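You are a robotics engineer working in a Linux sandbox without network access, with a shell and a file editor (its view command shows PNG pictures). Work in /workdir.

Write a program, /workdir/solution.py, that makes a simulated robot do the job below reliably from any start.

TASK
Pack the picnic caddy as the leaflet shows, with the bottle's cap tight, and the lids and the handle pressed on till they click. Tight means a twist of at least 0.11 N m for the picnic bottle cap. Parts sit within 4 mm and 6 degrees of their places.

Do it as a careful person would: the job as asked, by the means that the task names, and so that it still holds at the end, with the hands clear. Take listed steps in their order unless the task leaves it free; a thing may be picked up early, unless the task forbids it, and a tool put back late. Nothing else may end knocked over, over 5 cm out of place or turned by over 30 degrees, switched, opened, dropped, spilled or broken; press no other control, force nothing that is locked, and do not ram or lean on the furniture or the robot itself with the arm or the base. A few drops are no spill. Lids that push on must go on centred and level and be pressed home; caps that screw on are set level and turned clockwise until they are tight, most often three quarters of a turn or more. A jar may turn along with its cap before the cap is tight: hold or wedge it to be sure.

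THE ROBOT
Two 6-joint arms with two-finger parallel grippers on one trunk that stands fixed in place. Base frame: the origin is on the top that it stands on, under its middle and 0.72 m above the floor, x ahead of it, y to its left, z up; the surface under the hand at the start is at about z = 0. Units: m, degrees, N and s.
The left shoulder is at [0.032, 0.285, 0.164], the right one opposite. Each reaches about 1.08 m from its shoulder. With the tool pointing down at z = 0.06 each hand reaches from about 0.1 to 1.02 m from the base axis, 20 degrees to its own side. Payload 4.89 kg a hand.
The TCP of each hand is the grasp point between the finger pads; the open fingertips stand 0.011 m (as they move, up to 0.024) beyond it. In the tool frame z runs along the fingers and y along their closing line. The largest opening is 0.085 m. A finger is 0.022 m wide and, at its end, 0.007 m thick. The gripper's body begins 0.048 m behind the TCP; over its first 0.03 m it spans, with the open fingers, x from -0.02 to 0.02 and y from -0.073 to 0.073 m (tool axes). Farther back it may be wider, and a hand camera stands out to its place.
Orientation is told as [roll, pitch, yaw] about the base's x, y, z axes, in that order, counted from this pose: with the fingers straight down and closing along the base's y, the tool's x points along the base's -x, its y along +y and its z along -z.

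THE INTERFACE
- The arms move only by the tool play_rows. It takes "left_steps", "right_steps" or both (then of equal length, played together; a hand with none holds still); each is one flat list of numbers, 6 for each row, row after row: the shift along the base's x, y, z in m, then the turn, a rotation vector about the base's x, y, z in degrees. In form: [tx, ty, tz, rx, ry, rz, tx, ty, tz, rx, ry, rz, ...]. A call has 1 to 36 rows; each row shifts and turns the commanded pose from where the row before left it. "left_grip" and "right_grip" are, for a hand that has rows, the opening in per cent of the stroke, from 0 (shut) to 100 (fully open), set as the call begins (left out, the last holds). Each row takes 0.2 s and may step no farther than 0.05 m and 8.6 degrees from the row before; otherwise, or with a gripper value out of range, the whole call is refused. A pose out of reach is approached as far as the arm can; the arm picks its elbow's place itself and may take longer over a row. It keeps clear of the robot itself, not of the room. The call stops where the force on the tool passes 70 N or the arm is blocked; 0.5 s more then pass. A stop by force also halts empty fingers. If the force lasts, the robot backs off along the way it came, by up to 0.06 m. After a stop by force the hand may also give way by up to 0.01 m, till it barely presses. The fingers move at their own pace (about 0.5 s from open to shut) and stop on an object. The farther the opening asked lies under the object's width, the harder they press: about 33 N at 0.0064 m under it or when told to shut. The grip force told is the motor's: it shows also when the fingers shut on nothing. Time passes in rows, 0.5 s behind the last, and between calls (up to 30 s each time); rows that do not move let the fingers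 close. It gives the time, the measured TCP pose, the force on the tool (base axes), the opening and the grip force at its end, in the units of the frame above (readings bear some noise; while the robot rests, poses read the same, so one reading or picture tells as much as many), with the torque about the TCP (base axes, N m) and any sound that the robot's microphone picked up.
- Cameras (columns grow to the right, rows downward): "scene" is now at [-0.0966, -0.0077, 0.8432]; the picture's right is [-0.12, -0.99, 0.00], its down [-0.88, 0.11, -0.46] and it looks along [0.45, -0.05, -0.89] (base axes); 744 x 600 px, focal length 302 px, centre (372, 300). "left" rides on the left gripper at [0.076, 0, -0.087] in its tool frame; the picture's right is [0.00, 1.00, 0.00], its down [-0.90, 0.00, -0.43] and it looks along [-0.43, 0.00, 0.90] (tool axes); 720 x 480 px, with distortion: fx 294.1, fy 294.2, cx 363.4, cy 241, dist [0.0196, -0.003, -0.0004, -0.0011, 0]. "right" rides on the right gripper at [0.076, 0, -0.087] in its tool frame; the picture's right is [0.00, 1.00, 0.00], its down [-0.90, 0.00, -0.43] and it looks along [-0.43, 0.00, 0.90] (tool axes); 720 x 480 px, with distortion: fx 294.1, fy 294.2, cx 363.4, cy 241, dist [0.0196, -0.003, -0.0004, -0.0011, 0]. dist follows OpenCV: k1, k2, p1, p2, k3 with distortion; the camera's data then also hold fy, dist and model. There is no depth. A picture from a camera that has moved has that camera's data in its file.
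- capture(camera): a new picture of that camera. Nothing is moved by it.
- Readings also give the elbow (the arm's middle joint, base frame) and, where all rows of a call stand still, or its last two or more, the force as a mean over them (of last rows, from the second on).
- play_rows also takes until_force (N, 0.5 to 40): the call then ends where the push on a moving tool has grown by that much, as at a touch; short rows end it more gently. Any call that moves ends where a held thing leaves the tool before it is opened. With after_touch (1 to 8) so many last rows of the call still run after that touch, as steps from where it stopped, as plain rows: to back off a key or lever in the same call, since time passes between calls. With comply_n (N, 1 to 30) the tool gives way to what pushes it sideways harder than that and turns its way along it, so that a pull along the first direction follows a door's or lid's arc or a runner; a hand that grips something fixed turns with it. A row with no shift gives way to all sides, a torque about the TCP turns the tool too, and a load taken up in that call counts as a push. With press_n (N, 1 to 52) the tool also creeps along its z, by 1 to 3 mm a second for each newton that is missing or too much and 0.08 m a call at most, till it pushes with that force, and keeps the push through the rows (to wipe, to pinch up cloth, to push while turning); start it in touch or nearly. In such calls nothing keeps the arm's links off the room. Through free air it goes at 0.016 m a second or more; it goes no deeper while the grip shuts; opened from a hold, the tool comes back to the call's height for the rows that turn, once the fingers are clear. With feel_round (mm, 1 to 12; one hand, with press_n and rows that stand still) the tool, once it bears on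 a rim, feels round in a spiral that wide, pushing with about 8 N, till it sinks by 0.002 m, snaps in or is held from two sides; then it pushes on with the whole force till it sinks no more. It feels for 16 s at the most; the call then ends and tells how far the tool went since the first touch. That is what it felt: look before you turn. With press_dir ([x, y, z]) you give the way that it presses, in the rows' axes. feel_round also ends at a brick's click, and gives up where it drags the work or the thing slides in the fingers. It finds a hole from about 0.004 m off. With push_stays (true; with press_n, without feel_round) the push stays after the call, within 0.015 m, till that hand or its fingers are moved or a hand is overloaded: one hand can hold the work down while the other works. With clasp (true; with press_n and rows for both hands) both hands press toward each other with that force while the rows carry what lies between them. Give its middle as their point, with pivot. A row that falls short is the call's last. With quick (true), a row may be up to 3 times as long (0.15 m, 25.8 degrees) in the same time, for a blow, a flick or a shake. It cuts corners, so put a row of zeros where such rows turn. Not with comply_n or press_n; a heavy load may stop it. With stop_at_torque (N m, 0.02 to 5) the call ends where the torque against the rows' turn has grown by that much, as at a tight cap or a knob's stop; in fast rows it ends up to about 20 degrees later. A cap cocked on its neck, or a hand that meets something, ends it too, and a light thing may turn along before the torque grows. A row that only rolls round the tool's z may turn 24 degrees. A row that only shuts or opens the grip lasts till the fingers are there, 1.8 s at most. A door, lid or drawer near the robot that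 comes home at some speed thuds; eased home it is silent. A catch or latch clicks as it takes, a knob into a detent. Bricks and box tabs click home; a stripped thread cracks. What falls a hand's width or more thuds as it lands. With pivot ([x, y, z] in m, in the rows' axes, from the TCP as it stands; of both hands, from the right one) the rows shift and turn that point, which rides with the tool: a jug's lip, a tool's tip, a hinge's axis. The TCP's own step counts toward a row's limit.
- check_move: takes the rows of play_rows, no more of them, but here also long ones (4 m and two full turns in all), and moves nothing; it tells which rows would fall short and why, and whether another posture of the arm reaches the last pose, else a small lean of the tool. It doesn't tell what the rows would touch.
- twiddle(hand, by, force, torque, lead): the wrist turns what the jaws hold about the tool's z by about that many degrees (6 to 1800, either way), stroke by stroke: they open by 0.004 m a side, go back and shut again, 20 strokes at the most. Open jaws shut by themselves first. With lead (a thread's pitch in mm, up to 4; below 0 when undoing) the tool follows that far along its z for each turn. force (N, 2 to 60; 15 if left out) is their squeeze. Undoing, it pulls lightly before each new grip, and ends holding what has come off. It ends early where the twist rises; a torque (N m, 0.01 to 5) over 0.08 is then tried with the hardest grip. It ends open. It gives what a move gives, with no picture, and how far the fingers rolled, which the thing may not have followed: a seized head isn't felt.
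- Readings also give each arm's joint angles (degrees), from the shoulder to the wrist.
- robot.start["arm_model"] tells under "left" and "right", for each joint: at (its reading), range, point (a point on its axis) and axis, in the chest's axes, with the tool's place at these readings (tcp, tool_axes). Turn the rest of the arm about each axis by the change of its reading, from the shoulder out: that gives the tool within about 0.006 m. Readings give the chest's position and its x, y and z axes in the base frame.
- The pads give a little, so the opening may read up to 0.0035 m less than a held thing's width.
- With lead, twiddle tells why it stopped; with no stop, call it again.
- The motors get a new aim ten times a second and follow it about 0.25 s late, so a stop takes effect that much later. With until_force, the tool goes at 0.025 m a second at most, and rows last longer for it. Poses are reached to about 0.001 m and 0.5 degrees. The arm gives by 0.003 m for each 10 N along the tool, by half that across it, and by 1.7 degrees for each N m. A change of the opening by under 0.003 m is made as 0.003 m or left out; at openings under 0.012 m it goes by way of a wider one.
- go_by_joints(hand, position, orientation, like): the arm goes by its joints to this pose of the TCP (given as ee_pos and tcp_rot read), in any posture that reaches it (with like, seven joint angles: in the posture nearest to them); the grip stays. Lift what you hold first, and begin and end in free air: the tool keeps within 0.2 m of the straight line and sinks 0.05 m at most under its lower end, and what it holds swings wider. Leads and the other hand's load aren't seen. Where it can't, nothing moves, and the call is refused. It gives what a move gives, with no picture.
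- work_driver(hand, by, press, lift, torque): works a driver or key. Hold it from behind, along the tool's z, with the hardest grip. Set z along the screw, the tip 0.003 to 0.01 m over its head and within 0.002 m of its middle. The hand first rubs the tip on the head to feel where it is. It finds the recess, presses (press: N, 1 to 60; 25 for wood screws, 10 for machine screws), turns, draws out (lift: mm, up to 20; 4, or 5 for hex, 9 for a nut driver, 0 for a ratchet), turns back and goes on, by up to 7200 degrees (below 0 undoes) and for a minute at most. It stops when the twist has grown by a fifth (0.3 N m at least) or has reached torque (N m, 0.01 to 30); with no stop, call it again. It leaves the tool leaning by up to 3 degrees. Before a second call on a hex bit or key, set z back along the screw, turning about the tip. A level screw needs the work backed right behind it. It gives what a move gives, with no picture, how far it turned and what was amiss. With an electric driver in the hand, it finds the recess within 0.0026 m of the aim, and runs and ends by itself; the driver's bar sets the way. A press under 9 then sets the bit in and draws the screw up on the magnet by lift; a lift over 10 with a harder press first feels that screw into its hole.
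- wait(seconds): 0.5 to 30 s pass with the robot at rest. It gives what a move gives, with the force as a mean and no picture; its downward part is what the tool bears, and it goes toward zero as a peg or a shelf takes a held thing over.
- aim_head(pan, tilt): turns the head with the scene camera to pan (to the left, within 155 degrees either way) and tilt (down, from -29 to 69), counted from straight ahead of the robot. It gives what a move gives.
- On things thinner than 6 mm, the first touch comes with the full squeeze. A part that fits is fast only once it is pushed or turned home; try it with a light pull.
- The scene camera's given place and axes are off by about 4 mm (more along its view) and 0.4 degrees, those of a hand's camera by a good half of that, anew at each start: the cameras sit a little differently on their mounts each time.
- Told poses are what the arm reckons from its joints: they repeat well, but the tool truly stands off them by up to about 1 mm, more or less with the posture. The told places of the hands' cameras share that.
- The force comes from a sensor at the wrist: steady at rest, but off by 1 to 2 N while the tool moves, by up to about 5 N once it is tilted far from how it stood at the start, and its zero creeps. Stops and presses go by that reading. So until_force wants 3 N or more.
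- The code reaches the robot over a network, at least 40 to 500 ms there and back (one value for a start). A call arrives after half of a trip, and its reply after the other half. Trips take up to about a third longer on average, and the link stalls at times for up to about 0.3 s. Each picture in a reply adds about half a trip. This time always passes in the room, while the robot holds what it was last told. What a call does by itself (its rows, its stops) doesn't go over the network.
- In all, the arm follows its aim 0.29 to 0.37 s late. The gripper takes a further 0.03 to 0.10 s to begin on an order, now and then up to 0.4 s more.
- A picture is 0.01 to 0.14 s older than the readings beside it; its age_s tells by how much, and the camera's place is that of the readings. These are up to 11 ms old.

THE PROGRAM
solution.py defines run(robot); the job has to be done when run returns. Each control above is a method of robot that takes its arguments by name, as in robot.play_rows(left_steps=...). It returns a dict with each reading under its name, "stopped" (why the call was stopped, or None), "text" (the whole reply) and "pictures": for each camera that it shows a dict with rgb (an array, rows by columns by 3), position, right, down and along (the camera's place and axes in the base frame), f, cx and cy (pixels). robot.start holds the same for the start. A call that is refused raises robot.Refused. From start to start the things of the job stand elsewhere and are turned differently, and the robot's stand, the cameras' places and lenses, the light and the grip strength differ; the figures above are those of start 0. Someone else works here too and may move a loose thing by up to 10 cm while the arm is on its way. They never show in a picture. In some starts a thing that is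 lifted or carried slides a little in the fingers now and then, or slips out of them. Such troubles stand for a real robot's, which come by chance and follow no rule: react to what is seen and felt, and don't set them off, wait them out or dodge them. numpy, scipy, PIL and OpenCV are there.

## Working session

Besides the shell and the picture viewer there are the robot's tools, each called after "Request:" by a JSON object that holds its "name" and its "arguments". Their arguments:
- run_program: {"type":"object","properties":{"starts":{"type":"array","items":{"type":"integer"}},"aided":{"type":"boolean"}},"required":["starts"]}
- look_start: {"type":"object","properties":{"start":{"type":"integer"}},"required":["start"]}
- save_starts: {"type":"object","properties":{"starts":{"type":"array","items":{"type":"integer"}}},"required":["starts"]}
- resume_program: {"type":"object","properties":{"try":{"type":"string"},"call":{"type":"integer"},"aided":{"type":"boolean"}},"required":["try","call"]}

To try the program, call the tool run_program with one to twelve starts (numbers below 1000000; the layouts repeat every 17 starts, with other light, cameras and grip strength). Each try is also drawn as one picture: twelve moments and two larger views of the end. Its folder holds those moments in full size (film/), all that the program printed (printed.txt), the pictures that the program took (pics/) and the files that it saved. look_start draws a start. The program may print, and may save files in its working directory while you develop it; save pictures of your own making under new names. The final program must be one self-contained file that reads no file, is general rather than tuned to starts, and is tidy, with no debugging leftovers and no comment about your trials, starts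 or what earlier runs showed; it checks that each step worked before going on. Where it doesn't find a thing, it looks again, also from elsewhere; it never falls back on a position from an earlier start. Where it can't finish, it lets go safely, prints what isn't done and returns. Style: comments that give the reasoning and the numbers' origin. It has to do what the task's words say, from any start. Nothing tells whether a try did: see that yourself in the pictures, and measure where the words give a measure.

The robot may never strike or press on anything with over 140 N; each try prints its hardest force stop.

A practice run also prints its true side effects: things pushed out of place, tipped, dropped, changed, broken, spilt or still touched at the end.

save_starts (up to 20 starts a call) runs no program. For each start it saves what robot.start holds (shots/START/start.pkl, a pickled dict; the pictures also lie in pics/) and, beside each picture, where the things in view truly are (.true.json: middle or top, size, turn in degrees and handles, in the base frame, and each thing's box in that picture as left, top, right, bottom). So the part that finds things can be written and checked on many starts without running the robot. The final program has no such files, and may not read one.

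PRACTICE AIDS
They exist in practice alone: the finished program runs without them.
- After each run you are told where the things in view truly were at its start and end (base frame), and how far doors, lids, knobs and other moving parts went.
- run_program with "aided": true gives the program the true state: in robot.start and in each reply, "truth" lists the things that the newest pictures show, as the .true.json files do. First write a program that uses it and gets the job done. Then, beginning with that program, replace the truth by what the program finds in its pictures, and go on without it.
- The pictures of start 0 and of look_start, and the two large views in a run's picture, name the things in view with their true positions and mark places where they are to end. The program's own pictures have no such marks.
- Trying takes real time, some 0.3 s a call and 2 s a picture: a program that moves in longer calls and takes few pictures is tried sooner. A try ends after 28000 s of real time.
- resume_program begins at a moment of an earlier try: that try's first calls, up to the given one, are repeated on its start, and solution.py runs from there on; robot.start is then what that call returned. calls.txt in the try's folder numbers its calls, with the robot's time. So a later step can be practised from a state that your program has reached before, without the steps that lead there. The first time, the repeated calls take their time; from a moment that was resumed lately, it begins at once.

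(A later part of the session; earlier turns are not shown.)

```bash
cd /workdir && wc -l src/*.py && cat src/60_find.py
```

```text
    13 src/00_head.py
   137 src/10_kin.py
   128 src/20_parts.py
   174 src/30_room.py
   193 src/40_plan.py
   339 src/50_see.py
   158 src/60_find.py
   114 src/70_arms.py
   230 src/80_table.py
   307 src/85_handle.py
   199 src/90_job.py
  1992 total


# ======================================================================================
# Finding things on the table
# ======================================================================================
TABLE = np.array([[-0.1, -0.9], [0.85, 0.9]])  # corners of what the arms can reach and see
RACK_FLOOR = 0.005  # flat parts stand so high in their racks


# A thing stands as it was laid out, has fallen over on the table, or lies on or against other things.
STANDING, FALLEN, ASKEW = range(3)


def resting_poses(kind, manner):
    """The poses in which a thing may rest in this manner, with its middle over the origin."""
    thing = Thing(kind, np.eye(4))

    def on_table(tilt, roll):
        axes = rot_y(tilt) @ rot_z(roll)
        return frame(-(thing.skin @ axes[2]).min() * UP - thing.height / 2 * axes[:, 2] * [1, 1, 0], axes)

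    faces = [90, -90] if kind == "spoon" else [-90]  # the others look the same with their back up
    if manner == STANDING:
        return [frame(RACK_FLOOR * UP * (kind in FLAT))]
    if manner == FALLEN:  # at the slope that brings its weight lowest; a beaker may also stand on its rim
        lying = [min((on_table(tilt, face) for tilt in np.arange(80, 100, 0.5)),
                     key=lambda pose: apply(pose, 0.42 * thing.height * UP)[2]) for face in faces]
        return [on_table(180, 0)] * (kind == "beaker") + lying
    tilts = np.arange(0, 91 if kind in ENDS_ALIKE else 181, 15)
    return [shifted(on_table(tilt, face), rise * UP) for tilt in tilts for face in faces
            for rise in np.arange(0, 0.08, 0.009)]  # up to the top of a packed tub


def placed(rests, spots):
    """The poses at the spots (x, y, yaw, index of the resting pose)."""
    poses = np.tile(np.eye(4), (len(spots), 1, 1))
    poses[:, :3, :3] = Rotation.from_euler("z", spots[:, 2:3], degrees=True).as_matrix()
    poses[:, :2, 3] = spots[:, :2]
    return poses @ np.array(rests)[spots[:, 3].astype(int)]


def in_rack(part):
    return part.kind in FLAT and lean_of(part.pose) < 10 and part.pose[2, 3] < 2 * RACK_FLOOR


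def rack_of(part):
    return Thing("rack", frame(part.pose[:3, 3] * [1, 1, 0], rot_z(yaw_of(part.pose))))


def settle(thing, views, things, reaches, askew=False):
    """Fits a thing that can only slide about, or has some play in its rack, or may lie anyhow."""
    if askew:
        pose, share, count = fit(thing, views, things, [6, 6, 6, 8, 8, 8], reaches, frame(thing.middle))
        if is_level(pose):  # then it stands on something flat, and is quite level
            pose[:3, :3] = Rotation.align_vectors(np.sign(pose[2, 2]) * UP, pose[:3, 2])[0].as_matrix() @ pose[:3, :3]
        return pose, share, count
    if in_rack(thing):
        # A single view is that of the hand about to take it, edge on: it tells nothing sideways.
        sideways = 6.0 if len(views) > 1 else 0.0
        return fit(thing, views, things + [rack_of(thing)], [sideways, 4, 0, 1.5, sideways / 8, 3], reaches)
    turn = 0.0 if thing.is_round and is_level(thing.pose) else 6.0
    return fit(thing, views, things, [6, 6, 0, 0, 0, turn], reaches, frame(thing.middle))


def room_at(points, things, far=0.1):
    """How far each point is from the nearest of the things and of the robot's footings."""
    return np.min([thing.distance(points, far) for thing in things]
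                  + [capsule_distance(points, *footing) for footing in FOOTINGS], axis=0)


def likely_middles(kind, middles, views, things):
    """Which of the points are free and have this kind's colour in most of the views that show them."""
    votes, seen = np.zeros(len(middles)), np.zeros(len(middles))
    for view in views:
        pixels, depths = view.project(middles)
        shows = view.shows(pixels, depths) & (depths < 0.75)
        votes += shows * view.coloured(kind, pixels, 4)
        seen += shows
    return (room_at(middles, things) > 0.003) & (seen > 0) & (votes > 0.55 * seen)


def candidates(kind, manner, views, things, region):
    """Where in the region a thing of this kind may rest, as (score, thing), from a coarse grid
    of spots, a finer one round the best of these and a fit at the best of those."""
    rests = resting_poses(kind, manner)
    models = [Thing(kind, rest) for rest in rests]
    step = np.clip(models[0].bound / 9, 0.007, 0.02)
    grid = np.stack(np.meshgrid(*(np.arange(low, high, step) for low, high in region.T)), -1).reshape(-1, 2)
    turning = manner != STANDING or not models[0].is_round
    extent = np.linalg.norm(apply(rests[-1], models[0].skin)[:, :2], axis=1).max()
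    turn = min(np.degrees(step / extent), 20) if turning else 360.0
    # Of a part that looks the same from behind, the side toward the robot is taken as its front.
    yaws = np.arange(-180, 180 if manner != STANDING or kind == "caddy" else 0, turn)
    spots = []
    for index, model in enumerate(models):
        middles = np.c_[grid, np.full(len(grid), model.middle[2])]
        likely = likely_middles(kind, middles, views, things)
        if manner == ASKEW:  # something has to hold it up
            likely &= np.any([thing.distance(middles) < model.bound for thing in things], axis=0)
        spots += [np.c_[grid[likely], np.tile([yaw, index], (likely.sum(), 1))] for yaw in yaws]
    spots = np.vstack(spots)
    if len(spots) == 0:
        return []
    blur = 3 if step < 0.012 else 6
    scores = np.concatenate([rough_scores(kind, placed(rests, batch), views, blur, 4)
                             for batch in np.array_split(spots, len(spots) // 50000 + 1)])
    around = np.array(list(itertools.product((-1, 0, 1), (-1, 0, 1), (-1, 0, 1) if turning else (0,), (0,))))
    spots = (spots[np.argsort(-scores)[:120], None] + around * [step, step, turn, 0] / 3).reshape(-1, 4)
    poses = placed(rests, spots)
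    scores = rough_scores(kind, poses, views, blur // 2 + 1, 2)
    found = []
    while len(found) < 5 and scores.max() > 0.15:
        best = scores.argmax()
        thing = Thing(kind, poses[best])
        thing.pose, share, count = settle(thing, views, things, (blur + 2, 3, 2, 1.5), manner == ASKEW)
        found.append((share * count / (count + 70), thing))  # one view shows some 70 points, and may mislead
        apart = abs(poses - poses[best])
        scores[(apart[:, :3, 3].max(1) < 0.015) & (apart[:, :3, :3].max((1, 2)) < 0.5)] = 0
    return found


def overlap(first, second):
    points = np.vstack([apply(first.pose, first.skin), first.middle])
    return second.distance(points).min() < -0.003 or first.distance(second.middle[None]).min() < 0


# Things that can be taken for one another compete; the boldest come first and explain away
# edges that would mislead the search for the faint steel tubs.
RIVALS = [("caddy",), ("gift box",), ("leaflet",), ("bottle",), ("handle",), ("spoon",), ("fork",),
          ("beaker", "cap"), LIDS, TUBS]
# Things in good view score over 0.5 and half hidden ones over 0.3. Chance edges stay under 0.25,
# but the room's own cream and grey lines (door frame, skirting, tiles) come up to 0.42.
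LEAST_SCORE, SURE_SCORE = 0.28, 0.45


def search(wanted, views, things, manners, region=TABLE, eager=False):
    """Looks for things of the wanted kinds (a list, with repeats) and gives those it finds. The
    less usual manners of resting are only tried while there is no sure find. A cream or grey
    thing has to be a sure find, unless the search is eager."""
    wanted, found = list(wanted), []
    for kinds in RIVALS:
        offers = []
        for manner, kind in itertools.product(manners, kinds):
            sure = sum(score > SURE_SCORE and thing.kind == kind for score, thing in offers)
            if wanted.count(kind) > sure and (manner == STANDING or kind in PARTS):
                # The known things are blanked out, but for the caddy where something may lie on it.
                known = [thing for thing in things + found if manner != ASKEW or thing.kind != "caddy"]
                offers += candidates(kind, manner, [view.without(known) for view in views], things + found, region)
        if DEBUG: DEBUG(offers)
        least = SURE_SCORE if COLOUR_OF[kinds[0]] in ("cream", "steel") and not eager else LEAST_SCORE
        for score, thing in sorted(offers, key=lambda offer: -offer[0]):
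            hollow = ("caddy", "rack") if thing.kind in FLAT else ("caddy",)
            solid = [other for other in things + found if other.kind not in hollow]
            if score > least and thing.kind in wanted and not any(overlap(thing, other) for other in solid):
                wanted.remove(thing.kind)
                found.append(thing)
    return found
DEBUG=None
```

```bash
cd /workdir && cat dev/t_crit.py && cat build.py && cat dev/hook.py && cat dev/ed.py && cat sm
```

```text
# true and false finds in the surveys of whole runs: score, oriented score, views that show it
from vis import *
class C0(Camera):
    def __init__(s): s.greys=[]
def load_run(run):
    D=pickle.load(open(f'/workdir/runs/{run}/data.pkl','rb'))['shots']; st=max(glob.glob(f'/workdir/runs/{run}/state*.pkl'),key=lambda f:int(f.split('state')[-1][:-4]))
    R=pickle.load(open(st,'rb')); cams={h:C0() for h in HANDS}
    for h in HANDS: cams[h].seat=R['seats'][h]; cams[h].greys=list(R['greys'][h])
    def view(s):
        s=dict(s); s['pic']=dict(s['pic'],rgb=cv2.imdecode(s['pic']['rgb'],1)); return mkview(s,cams)
    return D,R,view
def crit(t,V,T):
    per=[fit(t,[v],T,[1e-3,0,0,0,0,0],(1.5,))[1:] for v in V]
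    return f"o={rough_scores(t.kind,t.pose[None],V,1,1)[0]:.2f} v={sum(n>20 for s,n in per)}"
def ring(t,V):
    a=np.radians(np.arange(0,360,15)); P=np.c_[np.cos(a),np.sin(a),0*a]*(t.bound+0.025)+t.middle*[1,1,0]; hit=n=0
    for v in V:
        px,d=v.project(P); sh=v.shows(px,d)&(d<0.75); hit+=(sh*v.coloured('small tub',px)).sum(); n+=sh.sum()
    return hit/max(n,1)
if __name__=='__main__':
  for run in sys.argv[1:]:
    D,R,view=load_run(run); V=[view(s) for s in D if s['tag']=='']; T=[Thing(*t) for t in R['loose']+R['fixtures'] if t[0] not in('wall','next bench')]
    out=[]
    for t in T:
        if t.kind in PARTS:
            O=[o for o in T if o is not t]; W=[v.without([o for o in O if o.kind not in TUBS]) for v in V]; p,s,n=settle(t,W,O,(2,1.5)); out.append(f"{t.kind[0]+t.kind[-3:]} {s*n/(n+70):.2f}/{ring(t,[v.without([o for o in O if o.kind in TALL]) for v in V]):.2f}")
    print(run,'TRUE',' | '.join(out)); W=[v.without(T) for v in V]; out=[]
    for k in ('cap','small tub','large tub'):
        for m in (FALLEN,):
            out+=[f"{k[0]+k[-3:]}{m} {s:.2f}/{ring(t,W):.2f} @{t.middle[0]:.2f},{t.middle[1]:.2f}" for s,t in sorted(candidates(k,m,W,T,TABLE),key=lambda o:-o[0])[:2] if s>0.27 and not any(overlap(t,o) for o in T)]
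    print(run,'FALSE',' | '.join(out),flush=True)
import glob,sys,pickle,base64
s=''.join(open(f).read() for f in sorted(glob.glob('/workdir/src/*.py')))
a=sys.argv[1:]; st=[f for f in a if f.endswith('.pkl')]
if a:
    if st:
        b=open(st[0],'rb').read(); print('call',pickle.loads(b)['n']); s+=f'\nimport pickle,base64\nRESUME=pickle.loads(base64.b64decode({base64.b64encode(b)!r}))\n'
    else: s+='\nRESUME=None\n'
for f in a:
    if f not in st: s+='\n\n'+open('/workdir/dev/'+f).read()
open('/workdir/solution.py','w').write(s); compile(s,'solution.py','exec'); print(len(s.split('\n')),'lines')
import pickle,time,re
KIND={'picnic caddy':'caddy','small picnic tub':'small tub','medium picnic tub':'medium tub','large picnic tub':'large tub','picnic bottle':'bottle','picnic beaker':'beaker','picnic fork':'fork','picnic spoon':'spoon','small tub lid':'small lid','medium tub lid':'medium lid','large tub lid':'large lid','picnic bottle cap':'cap','caddy handle':'handle','leaflet':'leaflet','picnic gift box':'gift box'}
np.set_printoptions(precision=2,suppress=True,linewidth=200)
LOG=open('log.txt','w'); SHOTS=[]; T0=time.time()
def log(*a): print(*a,file=LOG,flush=True)
class Spy:
    def __init__(s,r): s.r=r; s.start=r.start; s.Refused=r.Refused; s.n=RESUME['n'] if RESUME else 0; s.last=r.start; s.truth=[]; s.tag=''
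    def __getattr__(s,name):
        def f(**a):
            s.n+=1; r=getattr(s.r,name)(**a)
            if name=='capture':
                c=a['camera']; p=dict(r['pictures'][c]); p['rgb']=cv2.imencode('.png',p['rgb'])[1]
                s.truth=[dict(t,kind=KIND.get(t['name'])) for t in r.get('truth') or []]
                SHOTS.append(dict(cam=c,tag=s.tag,pic=p,state={k:v for k,v in s.last.items() if k not in('pictures','text','truth','arm_model')},truth=s.truth,n=s.n))
                log(f'#{s.n} capture {c} shot{len(SHOTS)-1}')
            elif name!='check_move':
                s.last=r; h=a.get('hand') or ('left' if 'left_steps' in a else 'right')
                o={k:(round(v,3) if isinstance(v,float) else v) for k,v in a.items() if 'steps' not in k and k!='hand'}
                extra={k:v for k,v in r.items() if k not in s.start and k not in('truth','taken') and 'mean' not in k and 'joints allow' not in k}
                log(f"#{s.n} t={r['time_s']:.0f} {name[:5]} {h[0]} n={len(a.get(h+'_steps',[]))//6} {o or ''} p={np.array(r[h+'_ee_pos'])*1000} F={np.array(r[h+'_force'])} T={np.array(r[h+'_ft_torque'])} w={r[h+'_grip_width']*1000:.1f}/{r[h+'_finger_force']:.0f}",'STOP '+r['stopped'][:60] if r['stopped'] else '',{k:v for k,v in extra.items() if 'stopped' not in k} or '',np.array(r[h+'_mean force']) if h+'_mean force' in r and 'press_n' in a else '')
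                for l in r['text'].split('\n'):
                    if not re.match(r'(time_s|left_|right_|chest|head pan|truth|\w+ joints allow)',l) and l.strip() and len(l)<400 and not l.startswith('stopped') and l.split(':')[0] not in extra: log('     |',l)
            return r
        return f
_fit=fit
def fit(thing,views,things,doubt,*a,**k):
    r=_fit(thing,views,things,doubt,*a,**k)
    if len(views)==1 or k.get('calibrate'):
        B=k.get('basis') if k.get('basis') is not None else (a[1] if len(a)>1 else thing.pose)
        m=apply(r[0],thing.height/2*UP); d=(m-thing.middle)@B[:3,:3]*1000
        rv=Rotation.from_matrix(r[0][:3,:3]@thing.pose[:3,:3].T).as_rotvec(degrees=True)@B[:3,:3]
        tr=[(m-np.array(t['centre']))*1000 for t in SPY.truth if t['kind']==thing.kind]
        if r[2]: log(f'     fit {thing.kind} d={d} r={rv} share={r[1]:.2f} n={r[2]}',f'err={min(tr,key=np.linalg.norm).round(1)}' if tr else '')
        if len(views)==1: SHOTS[-1].setdefault('fits',[]).append(dict(kind=thing.kind,before=thing.pose,after=r[0],doubt=doubt,basis=B,share=r[1],n=r[2])); SHOTS[-1]['seat']=views[0].camera.seat; SHOTS[-1]['things']=[(t.kind,t.pose) for t in things]
    return r
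_run=run
def run(robot):
    global SPY
    SPY=Spy(robot)
    try: _run(SPY)
    finally:
        pickle.dump(dict(shots=SHOTS,truth=[]),open('data.pkl','wb')); print(f'calls {SPY.n} shots {len(SHOTS)} sim {SPY.last["time_s"]:.0f}s real {time.time()-T0:.0f}s')

def dump_state(table,k):
    T=table.things
    pickle.dump(dict(loose=[(t.kind,t.pose) for t in table.loose],packed=[(t.kind,t.pose,s) for t,s in table.packed.items()],fixtures=[(t.kind,t.pose) for t in table.fixtures],
      seats={h:c.seat for h,c in table.arms.cameras.items()},greys={h:c.greys for h,c in table.arms.cameras.items()},n=SPY.n,k=k,fast=[t.kind for t in table.fast]),open(f'state{k}.pkl','wb'))
def load_state(table):
    R=RESUME
    if 'things' in R: R=dict(R,loose=[t for t in R['things'] if t[0] not in('rack','wall')],fixtures=[t for t in R['things'] if t[0] in('rack','wall')],packed=[],k=0)
    table.loose=[Thing(*t) for t in R['loose']]; table.fixtures=[Thing(*t) for t in R['fixtures']]; table.packed={Thing(k,p):s for k,p,s in R['packed']}
    for h,c in table.arms.cameras.items(): c.seat=R['seats'][h]; c.greys=R['greys'][h]
    table.surveyed=True
    table.fast={t for t in table.packed if t.kind in R.get('fast',['cap'])}

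DEVOFF=np.zeros(3)
def tr(arms,h,*kinds):
    if 'truth' in SPY.last: arms.look(h); log('    true',[(t['kind'],t['centre'],t['yaw'],t['tilt'],t['foot_top_z']) for t in SPY.truth if t['kind'] in kinds])
_search=search
def search(wanted,views,things,manners,region=TABLE,eager=False):
    global DEBUG
    O=[]; DEBUG=O.extend; t=time.time(); q=_fit; F=_search(wanted,views,things,manners,region,eager)
    log('   search',wanted,len(views),f'{time.time()-t:.0f}s',[(f.kind,(f.middle*1000).round(),round(lean_of(f.pose))) for f in F] if len(F)<4 else (len(F),'least',[(float(round(s,2)),t.kind) for s,t in sorted(O,key=lambda o:o[0]) if t in F][:3]))
    if ASKEW in manners: log('   offers',[(float(round(s,2)),t.kind,(t.middle*1000).round().tolist(),round(lean_of(t.pose))) for s,t in sorted(O,key=lambda o:-o[0])[:4]])
    return F
def sub(p,old,new):
    p='/workdir/src/'+p+'.py'; s=open(p).read(); assert s.count(old)==1,(p,old[:50],s.count(old)); open(p,'w').write(s.replace(old,new))
def between(p,a,b,new):
    p='/workdir/src/'+p+'.py'; s=open(p).read(); assert s.count(a)==1,(a,s.count(a)); i=s.index(a); j=s.index(b,i) if b else len(s); open(p,'w').write(s[:i]+new+s[j:])
#!/bin/bash
# sm run : one line per step
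for d in runs/$1*; do echo "-- $d"; sed 's/  */ /g; s/\[ /[/g; s/ \]/]/g; s/'"'"'//g' $d/log.txt | awk '
/^==/ {if(l) print l; l=$0; sub(/== (pack )?(the )?/,"",l); next}
/^ plan/ {l=l" <"substr($2,1,1)$4">"; next}
/^ short/ {gsub(/[\[\]]/,""); l=l" z"int($4+($4>0?0.5:-0.5)); next}
/^ cap turned/ {l=l" turned "int($3)" sank "substr($5,1,4)" T"$NF; next}
/feel_round/ {l=l" FEEL"}
/heard: / {match($0,/heard: [a-z, ]*/); h=substr($0,RSTART+7,RLENGTH-7); f=""; if(match($0,/press_n: [0-9]*/)) f="@"substr($0,RSTART+9,RLENGTH-9); l=l" ("h f")"}
/leant on/ {l=l" LEANT"}
/left the tool/ {l=l" LEFT"}
/^DROP / {l=l" DROP"; next}
/^ stopover/ {l=l" =>"int($NF); next}
/^SETBACK/ {l=l" !!"substr($0,9,60)}
END {print l}' | paste -sd';' | fold -w 2000; done
```

```bash
cd /workdir && cat src/00_head.py src/20_parts.py src/30_room.py
```

```text
"""Pack the picnic caddy as its leaflet shows."""
import collections
import copy
import functools
import itertools

import cv2
import numpy as np
from scipy.spatial.transform import Rotation

MM = 0.001




# ======================================================================================
# The things of the job
# ======================================================================================
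class Solid:
    """A round or a square solid, given by sections (half x, half y, height) and its y, in mm."""

    def __init__(self, is_round, sections, y=0.0):
        self.is_round, self.offset = is_round, np.array([0, y * MM, 0])
        self.half_x, self.half_y, self.z = np.array(sections, float).T * MM

    def distance(self, points):
        x, y, z = np.moveaxis(points - self.offset, -1, 0)
        half_x = np.interp(z, self.z, self.half_x)
        if self.is_round:
            beyond = [np.hypot(x, y) - half_x]
        else:
            beyond = [abs(x) - half_x, abs(y) - np.interp(z, self.z, self.half_y)]
        beyond = np.array(beyond + [np.maximum(self.z[0] - z, z - self.z[-1])])
        return np.linalg.norm(np.maximum(beyond, 0), axis=0) + np.minimum(beyond.max(0), 0)

    def skin(self):
        """Points on the solid's sides, at most 12 mm apart in height."""
        z = np.linspace(self.z[0], self.z[-1], int(np.ptp(self.z) / 0.012) + 2)
        angles = np.radians(np.arange(0, 360, 22.5))
        ring = np.stack([np.cos(angles), np.sin(angles)], 1)
        if not self.is_round:
            ring /= abs(ring).max(1, keepdims=True)
        half = np.stack([np.interp(z, self.z, self.half_x), np.interp(z, self.z, self.half_y)], 1)
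        return np.c_[(half[:, None] * ring).reshape(-1, 2), np.repeat(z, len(ring))] + self.offset


class Loop:
    """A round bar bent to a rectangle with round corners, upright along x. The sizes (mm) are
    those of the bar's middle line, and the bar's radius."""

    is_round = False

    def __init__(self, half_x, bottom, top, corner, radius):
        self.middle, self.corner, self.radius = (bottom + top) / 2 * MM * UP, corner * MM, radius * MM
        self.inner = np.array([half_x - corner, (top - bottom) / 2 - corner]) * MM
        self.z = np.array([bottom - radius, top + radius]) * MM
        angles = np.radians(np.arange(5, 366, 10))
        out = np.stack([np.cos(angles), np.sin(angles)], 1)
        arcs = self.inner * np.sign(out) + self.corner * out
        run = np.r_[0, np.cumsum(np.linalg.norm(np.diff(arcs, axis=0), axis=1))]
        x, z = (np.interp(np.arange(40) / 40 * run[-1], run, values) for values in arcs.T)
        self.line = np.stack([x, 0 * x, z], 1) + self.middle
        self.tangents = unit(np.roll(self.line, -1, axis=0) - np.roll(self.line, 1, axis=0))

    def distance(self, points):
        beyond = abs(points - self.middle)[..., ::2] - self.inner
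        aside = np.linalg.norm(np.maximum(beyond, 0), axis=-1) + np.minimum(beyond.max(-1), 0) - self.corner
        return np.hypot(aside, points[..., 1]) - self.radius

    def skin(self):
        across = np.array([0.0, 1.0, 0.0])
        return np.vstack([self.line + self.radius * out for out in (across, -across, np.cross(across, self.tangents))])


def lathe(*profile):
    return Solid(True, [(radius, radius, z) for radius, z in profile])


def block(half_x, half_y, bottom, top):
    return Solid(False, [(half_x, half_y, bottom), (half_x, half_y, top)])


# Shapes in mm, measured in close pictures. A thing's origin is the middle of its foot; flat
# parts are wide along their x.
SHAPES = {
    "caddy": [block(120, 80, 0, 36)],
    "bottle": [lathe((27.9, 0), (27.9, 120), (15.8, 145), (15.8, 166))],
    "cap": [lathe((20.5, 0), (20.5, 20.5))],
    "beaker": [lathe((23.5, 0), (23.5, 30)), lathe((27.2, 30), (27.2, 67))],
    "small tub": [lathe((21.2, 0), (21.2, 49.5))],
    "medium tub": [lathe((24.2, 0), (24.2, 59.5))],
    "large tub": [lathe((27.2, 0), (27.2, 69.5))],
    "small lid": [lathe((24.2, 0), (24.2, 13))],
    "medium lid": [lathe((27.2, 0), (27.2, 13))],
    "large lid": [lathe((30.2, 0), (30.2, 13))],
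    "fork": [Solid(False, [(6, 2.5, 0), (6, 2.5, 70), (4, 2, 94), (12, 2, 104), (10.7, 1.2, 136)])],
    "spoon": [Solid(False, [(6, 2.5, 0), (6, 2.5, 70), (4, 2, 98)]),
              Solid(False, [(4, 0.5, 98), (11, 0.5, 105), (14, 0.5, 117), (11, 0.5, 130), (4, 0.5, 137)], y=-3)],
    "handle": [block(14, 3.5, 0, 152), block(21, 12, 26, 30), Loop(44, 158, 195, 12, 5.5)],
    "rack": [block(27, 16, 0, 29)],  # the wood round one flat part's slot
    "leaflet": [Solid(False, [(210, 96.5, 0), (210, 3, 265)])],
    "gift box": [block(125, 85, 0, 210)],
    "wall": [block(10, 1500, 0, 1500)],
    "next bench": [block(600, 300, 0, 300)],  # beside the table, with cartons on it
    "shroud": [block(220, 180, -500, 176)],  # all that a caddy may fill after it was moved by 10 cm
}
SIZES = ("small", "medium", "large")
TUBS = tuple(size + " tub" for size in SIZES)
LIDS = tuple(size + " lid" for size in SIZES)
FLAT = ("fork", "spoon", "handle")
ENDS_ALIKE = ("cap",) + TUBS + LIDS  # their outline does not tell which end is the open one
PARTS = ["bottle", "cap", "beaker", "beaker", "spoon", "fork", *TUBS, *LIDS, "handle"]  # in the leaflet's order

# The caddy's x runs to the right of the leaflet's view from above, its y to the back.
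# Wells are (x, y, radius) and slots (x, y, half x, half y), measured on the caddy's top.
WELLS = {"bottle": (-80, 40, 29.0), "beaker": (80, 40, 24.4), "small tub": (-80, -43, 22.1),
         "medium tub": (0, -43, 25.1), "large tub": (80, -43, 28.1)}
SLOTS = {"fork": (-22, 50, 6.5, 3.03), "spoon": (22, 50, 6.5, 3.03), "handle": (0, 0, 15.5, 4.35)}
CADDY_TOP, WELL_FLOOR = 0.036, 0.006


class Thing:
    def __init__(self, kind, pose):
        self.kind, self.pose, self.shape = kind, pose, SHAPES[kind]
        self.is_round = self.shape[0].is_round
        self.height = self.shape[-1].z[-1]
        self.skin = np.vstack([solid.skin() for solid in self.shape])
        self.bound = np.linalg.norm(self.skin - self.height / 2 * UP, axis=1).max()

    @property
    def middle(self):
        return apply(self.pose, self.height / 2 * UP)

    def distance(self, points, far=0.1):
        """Signed distance of points from the thing; beyond far it is not worked out."""
        result = np.full(points.shape[:-1], far)
        near = ((points - self.middle) ** 2).sum(-1) < (self.bound + far) ** 2
        if near.any():
            local = (points[near] - self.pose[:3, 3]) @ self.pose[:3, :3]
            result[near] = np.min([solid.distance(local) for solid in self.shape], 0)
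        return result


# ======================================================================================
# Clearance and paths
# ======================================================================================
def box_points(x, y, z):
    """Points on the surface of a box (ranges in m), at most 14 mm apart."""
    axes = [np.linspace(low, high, int((high - low) / 0.014) + 2) for low, high in (x, y, z)]
    grid = np.stack(np.meshgrid(*axes), -1).reshape(-1, 3)
    return grid[((grid == grid.min(0)) | (grid == grid.max(0))).any(1)]


def gripper_boxes(opening):
    """The gripper as boxes in the tool's frame: those of the two pads, then all the others.
    The task's figures are completed by pictures of one hand taken with the other."""
    face, tip = opening / 2, tip_reach(opening)
    span = 0.063 + 0.012 * opening / STROKE

    def both_sides(x, y, z):
        return [(x, y, z), (x, (-y[1], -y[0]), z)]

    pads = (both_sides((-0.011, 0.011), (face, face + 0.007), (tip - 0.006, tip))
            + both_sides((-0.011, 0.011), (face, face + 0.013), (tip - 0.038, tip - 0.006)))
    rest = both_sides((-0.02, 0.02), (face, face + 0.033), (tip - 0.062, tip - 0.038))  # knuckles
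    rest += [((-0.02, 0.02), (-span, span), (-0.09, tip - 0.062)),  # links and palm
             ((0.065, 0.105), (-0.021, 0.021), (-0.117, -0.078)),  # camera
             ((-0.058, -0.03), (-0.017, 0.017), (-0.122, -0.082))]  # box across from the camera
    return pads, rest


@functools.lru_cache(maxsize=64)
def gripper_points(opening):
    return [np.vstack([box_points(*box) for box in boxes]) for boxes in gripper_boxes(opening)]


def along_links(links):
    """Middles and radii of balls that fill an arm's links, from the shoulder on."""
    counts = {1: 5, 2: 10, 3: 5, 4: 11, 5: 5, 6: 4, 7: 6}  # enough for a ball every 40 to 50 mm
    index = np.repeat(list(counts), list(counts.values()))
    share = np.concatenate([np.linspace(0, 1, n) for n in counts.values()])[:, None]
    return links[:, index, 0] * (1 - share) + links[:, index, 1] * share, LINK_RADII[index], index


def capsule_distance(points, ends, radius):
    """Distance of points (N x P x 3) from a capsule, or from one capsule for each N."""
    start, axis = ends[..., None, 0, :], ends[..., None, 1, :] - ends[..., None, 0, :]
    offset = points - start
    share = np.clip((offset * axis).sum(-1) / (axis * axis).sum(-1), 0, 1)
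    return np.linalg.norm(offset - share[..., None] * axis, axis=-1) - radius


# The robot's own head post as capsules: foot, bracket, pole and head.
POST = [(np.array(ends), radius) for ends, radius in (
    ([[0, 0, 0], [0, 0, 0.04]], 0.052), ([[-0.12, 0, 0.09], [0.05, 0, 0.09]], 0.033),
    ([[-0.012, 0, 0.1], [-0.165, 0, 0.79]], 0.022), ([[-0.17, 0, 0.85], [-0.12, 0, 0.85]], 0.09))]


def arm_capsules(hand, joints):
    """An idle arm as capsules; fat ones stand for its gripper and camera."""
    poses, links = arm_chain(hand, joints)
    gripper = [([[0, -0.045, -0.06], [0, 0.045, -0.06]], 0.04), ([[0, -0.04, 0], [0, 0.04, 0]], 0.025),
               ([[-0.04, 0, -0.1], [0.085, 0, -0.1]], 0.033)]
    return list(zip(links[0], LINK_RADII)) + [(apply(poses[0], ends), radius) for ends, radius in gripper]


FOOTINGS = POST[:1] + [arm_capsules(hand, np.zeros(6))[0] for hand in HANDS]  # where the robot stands on the table


def carried(poses, points):
    """Points of the tool's frame in the base frame, for each of the poses."""
    return points @ poses[:, :3, :3].transpose(0, 2, 1) + poses[:, None, :3, 3]


class Sweep:
    """Judges postures of one arm: with this opening and load, among these things and capsules."""

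    # What the models may be off by: the pads are known best, the arms' housings worst.
    HAND_DOUBT, ARM_DOUBT, ROBOT_DOUBT = 0.003, 0.008, 0.012
    AMPLE = 0.025  # more room than this earns nothing
    CRUISE = 0.09  # hands and loads cross over the tallest tub, in case someone has moved it

    def __init__(self, hand, things, capsules, opening=STROKE, load=None):
        self.hand, self.things, self.capsules, self.load = hand, things, capsules, load
        self.pads, self.body = gripper_points(round(opening, 3))

    def slack(self, joints):
        """Spare room (N x 5) of the pads, the rest of the hand, the arm and the load among the
        things, and of all these against the robot itself."""
        poses, links = arm_chain(self.hand, joints)
        balls, radii, index = along_links(links)
        pads, body = carried(poses, self.pads), carried(poses, self.body)
        load = pads if self.load is None else carried(poses, self.load)
        groups = [(pads, 0.0), (body, self.HAND_DOUBT), (balls, radii + self.ARM_DOUBT), (load, 0.0)]
        slack = np.full((len(poses), 5), self.AMPLE)
        for column, (points, size) in enumerate(groups):
            for thing in self.things:
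                gaps = thing.distance(points, np.max(size) + self.AMPLE) - size
                slack[:, column] = np.minimum(slack[:, column], gaps.min(1))
        for column in (1, 2):
            points, size = groups[column]
            slack[:, column] = np.minimum(slack[:, column], (points[..., 2] - size).min(1))
        # Pads and loads work right at the table, so for them it only counts once they are in it.
        for column in (0, 3):
            lowest = groups[column][0][..., 2].min(1)
            slack[:, column] = np.where(lowest < 0.0015, lowest - 0.0015, slack[:, column])
        hand = np.concatenate([pads[:, ::3], body[:, ::2], load[:, ::5]], 1)
        points = np.concatenate([hand, balls], 1)
        sizes = np.r_[np.zeros(hand.shape[1]), radii]
        gaps = [(capsule_distance(points, *capsule) - sizes).min(1) for capsule in self.capsules]
        outer = np.r_[np.ones(hand.shape[1], bool), index >= 6]  # what can meet the arm's own links
        for link in range(3):
            gaps.append((capsule_distance(points[:, outer], links[:, link], LINK_RADII[link]) - sizes[outer]).min(1))
        gaps.append(capsule_distance(hand, links[:, 4], LINK_RADII[4]).min(1))
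        slack[:, 4] = np.minimum(np.min(gaps, 0) - self.ROBOT_DOUBT, self.AMPLE)
        return slack

    def strain(self, joints):
        """For each posture 0 with ample room, growing as it shrinks, infinite with none."""
        slack = self.slack(joints)
        return np.where(slack.min(1) > 0, ((1 - slack / self.AMPLE) ** 2).sum(1), np.inf)

    def route(self, start, goal, vias=()):
        """A path of joint angles from start to goal, or None: straight up, across by the joints
        and straight down. Low ones are preferred, since a load then has least to fall."""
        ends = arm_chain(self.hand, [start, goal])[0]
        hanging = np.vstack([self.pads, self.body] + ([] if self.load is None else [self.load]))
        lowest = self.CRUISE + (ends[:, 2, 3] - carried(ends, hanging)[..., 2].min(1)).max()
        least = np.minimum(self.slack([start, goal]).min(0), 0) - 0.001  # it may begin in a tight spot
        for via in [()] + [(joints,) for joints in vias]:
            best, best_cost = None, np.inf
            for height in max(lowest, ends[:, 2, 3].min()) + np.arange(0, 0.42, 0.05):
                (up, up_ok), (down, down_ok) = (solve_joints(self.hand, upright_line(end, height)) for end in ends)
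                if not (up_ok[1:].all() and down_ok[1:].all()):
                    break
                up[0], down[0] = start, goal
                path = fine_path(self.hand, np.vstack([up, *via, down[::-1]]))
                cost = len(path) / 100
                if cost > best_cost:
                    break
                slack = self.slack(path)
                cost += ((1 - slack / self.AMPLE) ** 2).sum() / 20
                if cost < best_cost and (slack > least).all():
                    best, best_cost = path, cost
            if best is not None:
                return best
        return None


def upright_line(pose, height):
    """Poses from this one straight up to that height."""
    rise = max(height - pose[2, 3], 0.0)
    return np.array([shifted(pose, step * UP) for step in np.linspace(0, rise, int(np.ceil(rise / 0.03)) + 1)])


def fine_path(hand, corners):
    """Joint angles along straight lines between the corners, so close together that the tool
    and the wrist step by about 15 mm or 5 degrees at most."""
    poses, links = arm_chain(hand, corners)
    path = [corners[0]]
    for i, (start, end) in enumerate(itertools.pairwise(corners)):
        swing = np.radians(abs(end - start)[0]) * np.linalg.norm(links[i:i + 2, 7, 0] - links[0, 0, 1], axis=1).max()
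        shift = np.linalg.norm(poses[i + 1, :3, 3] - poses[i, :3, 3])
        count = int(np.ceil(max(max(swing, shift) / 0.015, abs(end - start).max() / 5, 1)))
        path.extend(np.linspace(start, end, count + 1)[1:])


def posture(hand_turn, reach, height, roll=0.0):
    """Joint angles with the first and the last joint as given and the tool pointing down, so far
    out from the arm's base and so high."""
    offset = SHOULDER_OUT - ELBOW_BACK + WRIST_OUT
    joints = solve_joints("right", frame([ARM_BASE[0] + reach, ARM_BASE[1] + offset, height], TOOL_DOWN))[0][0]
    joints[0], joints[5] = hand_turn, roll
    return joints
```

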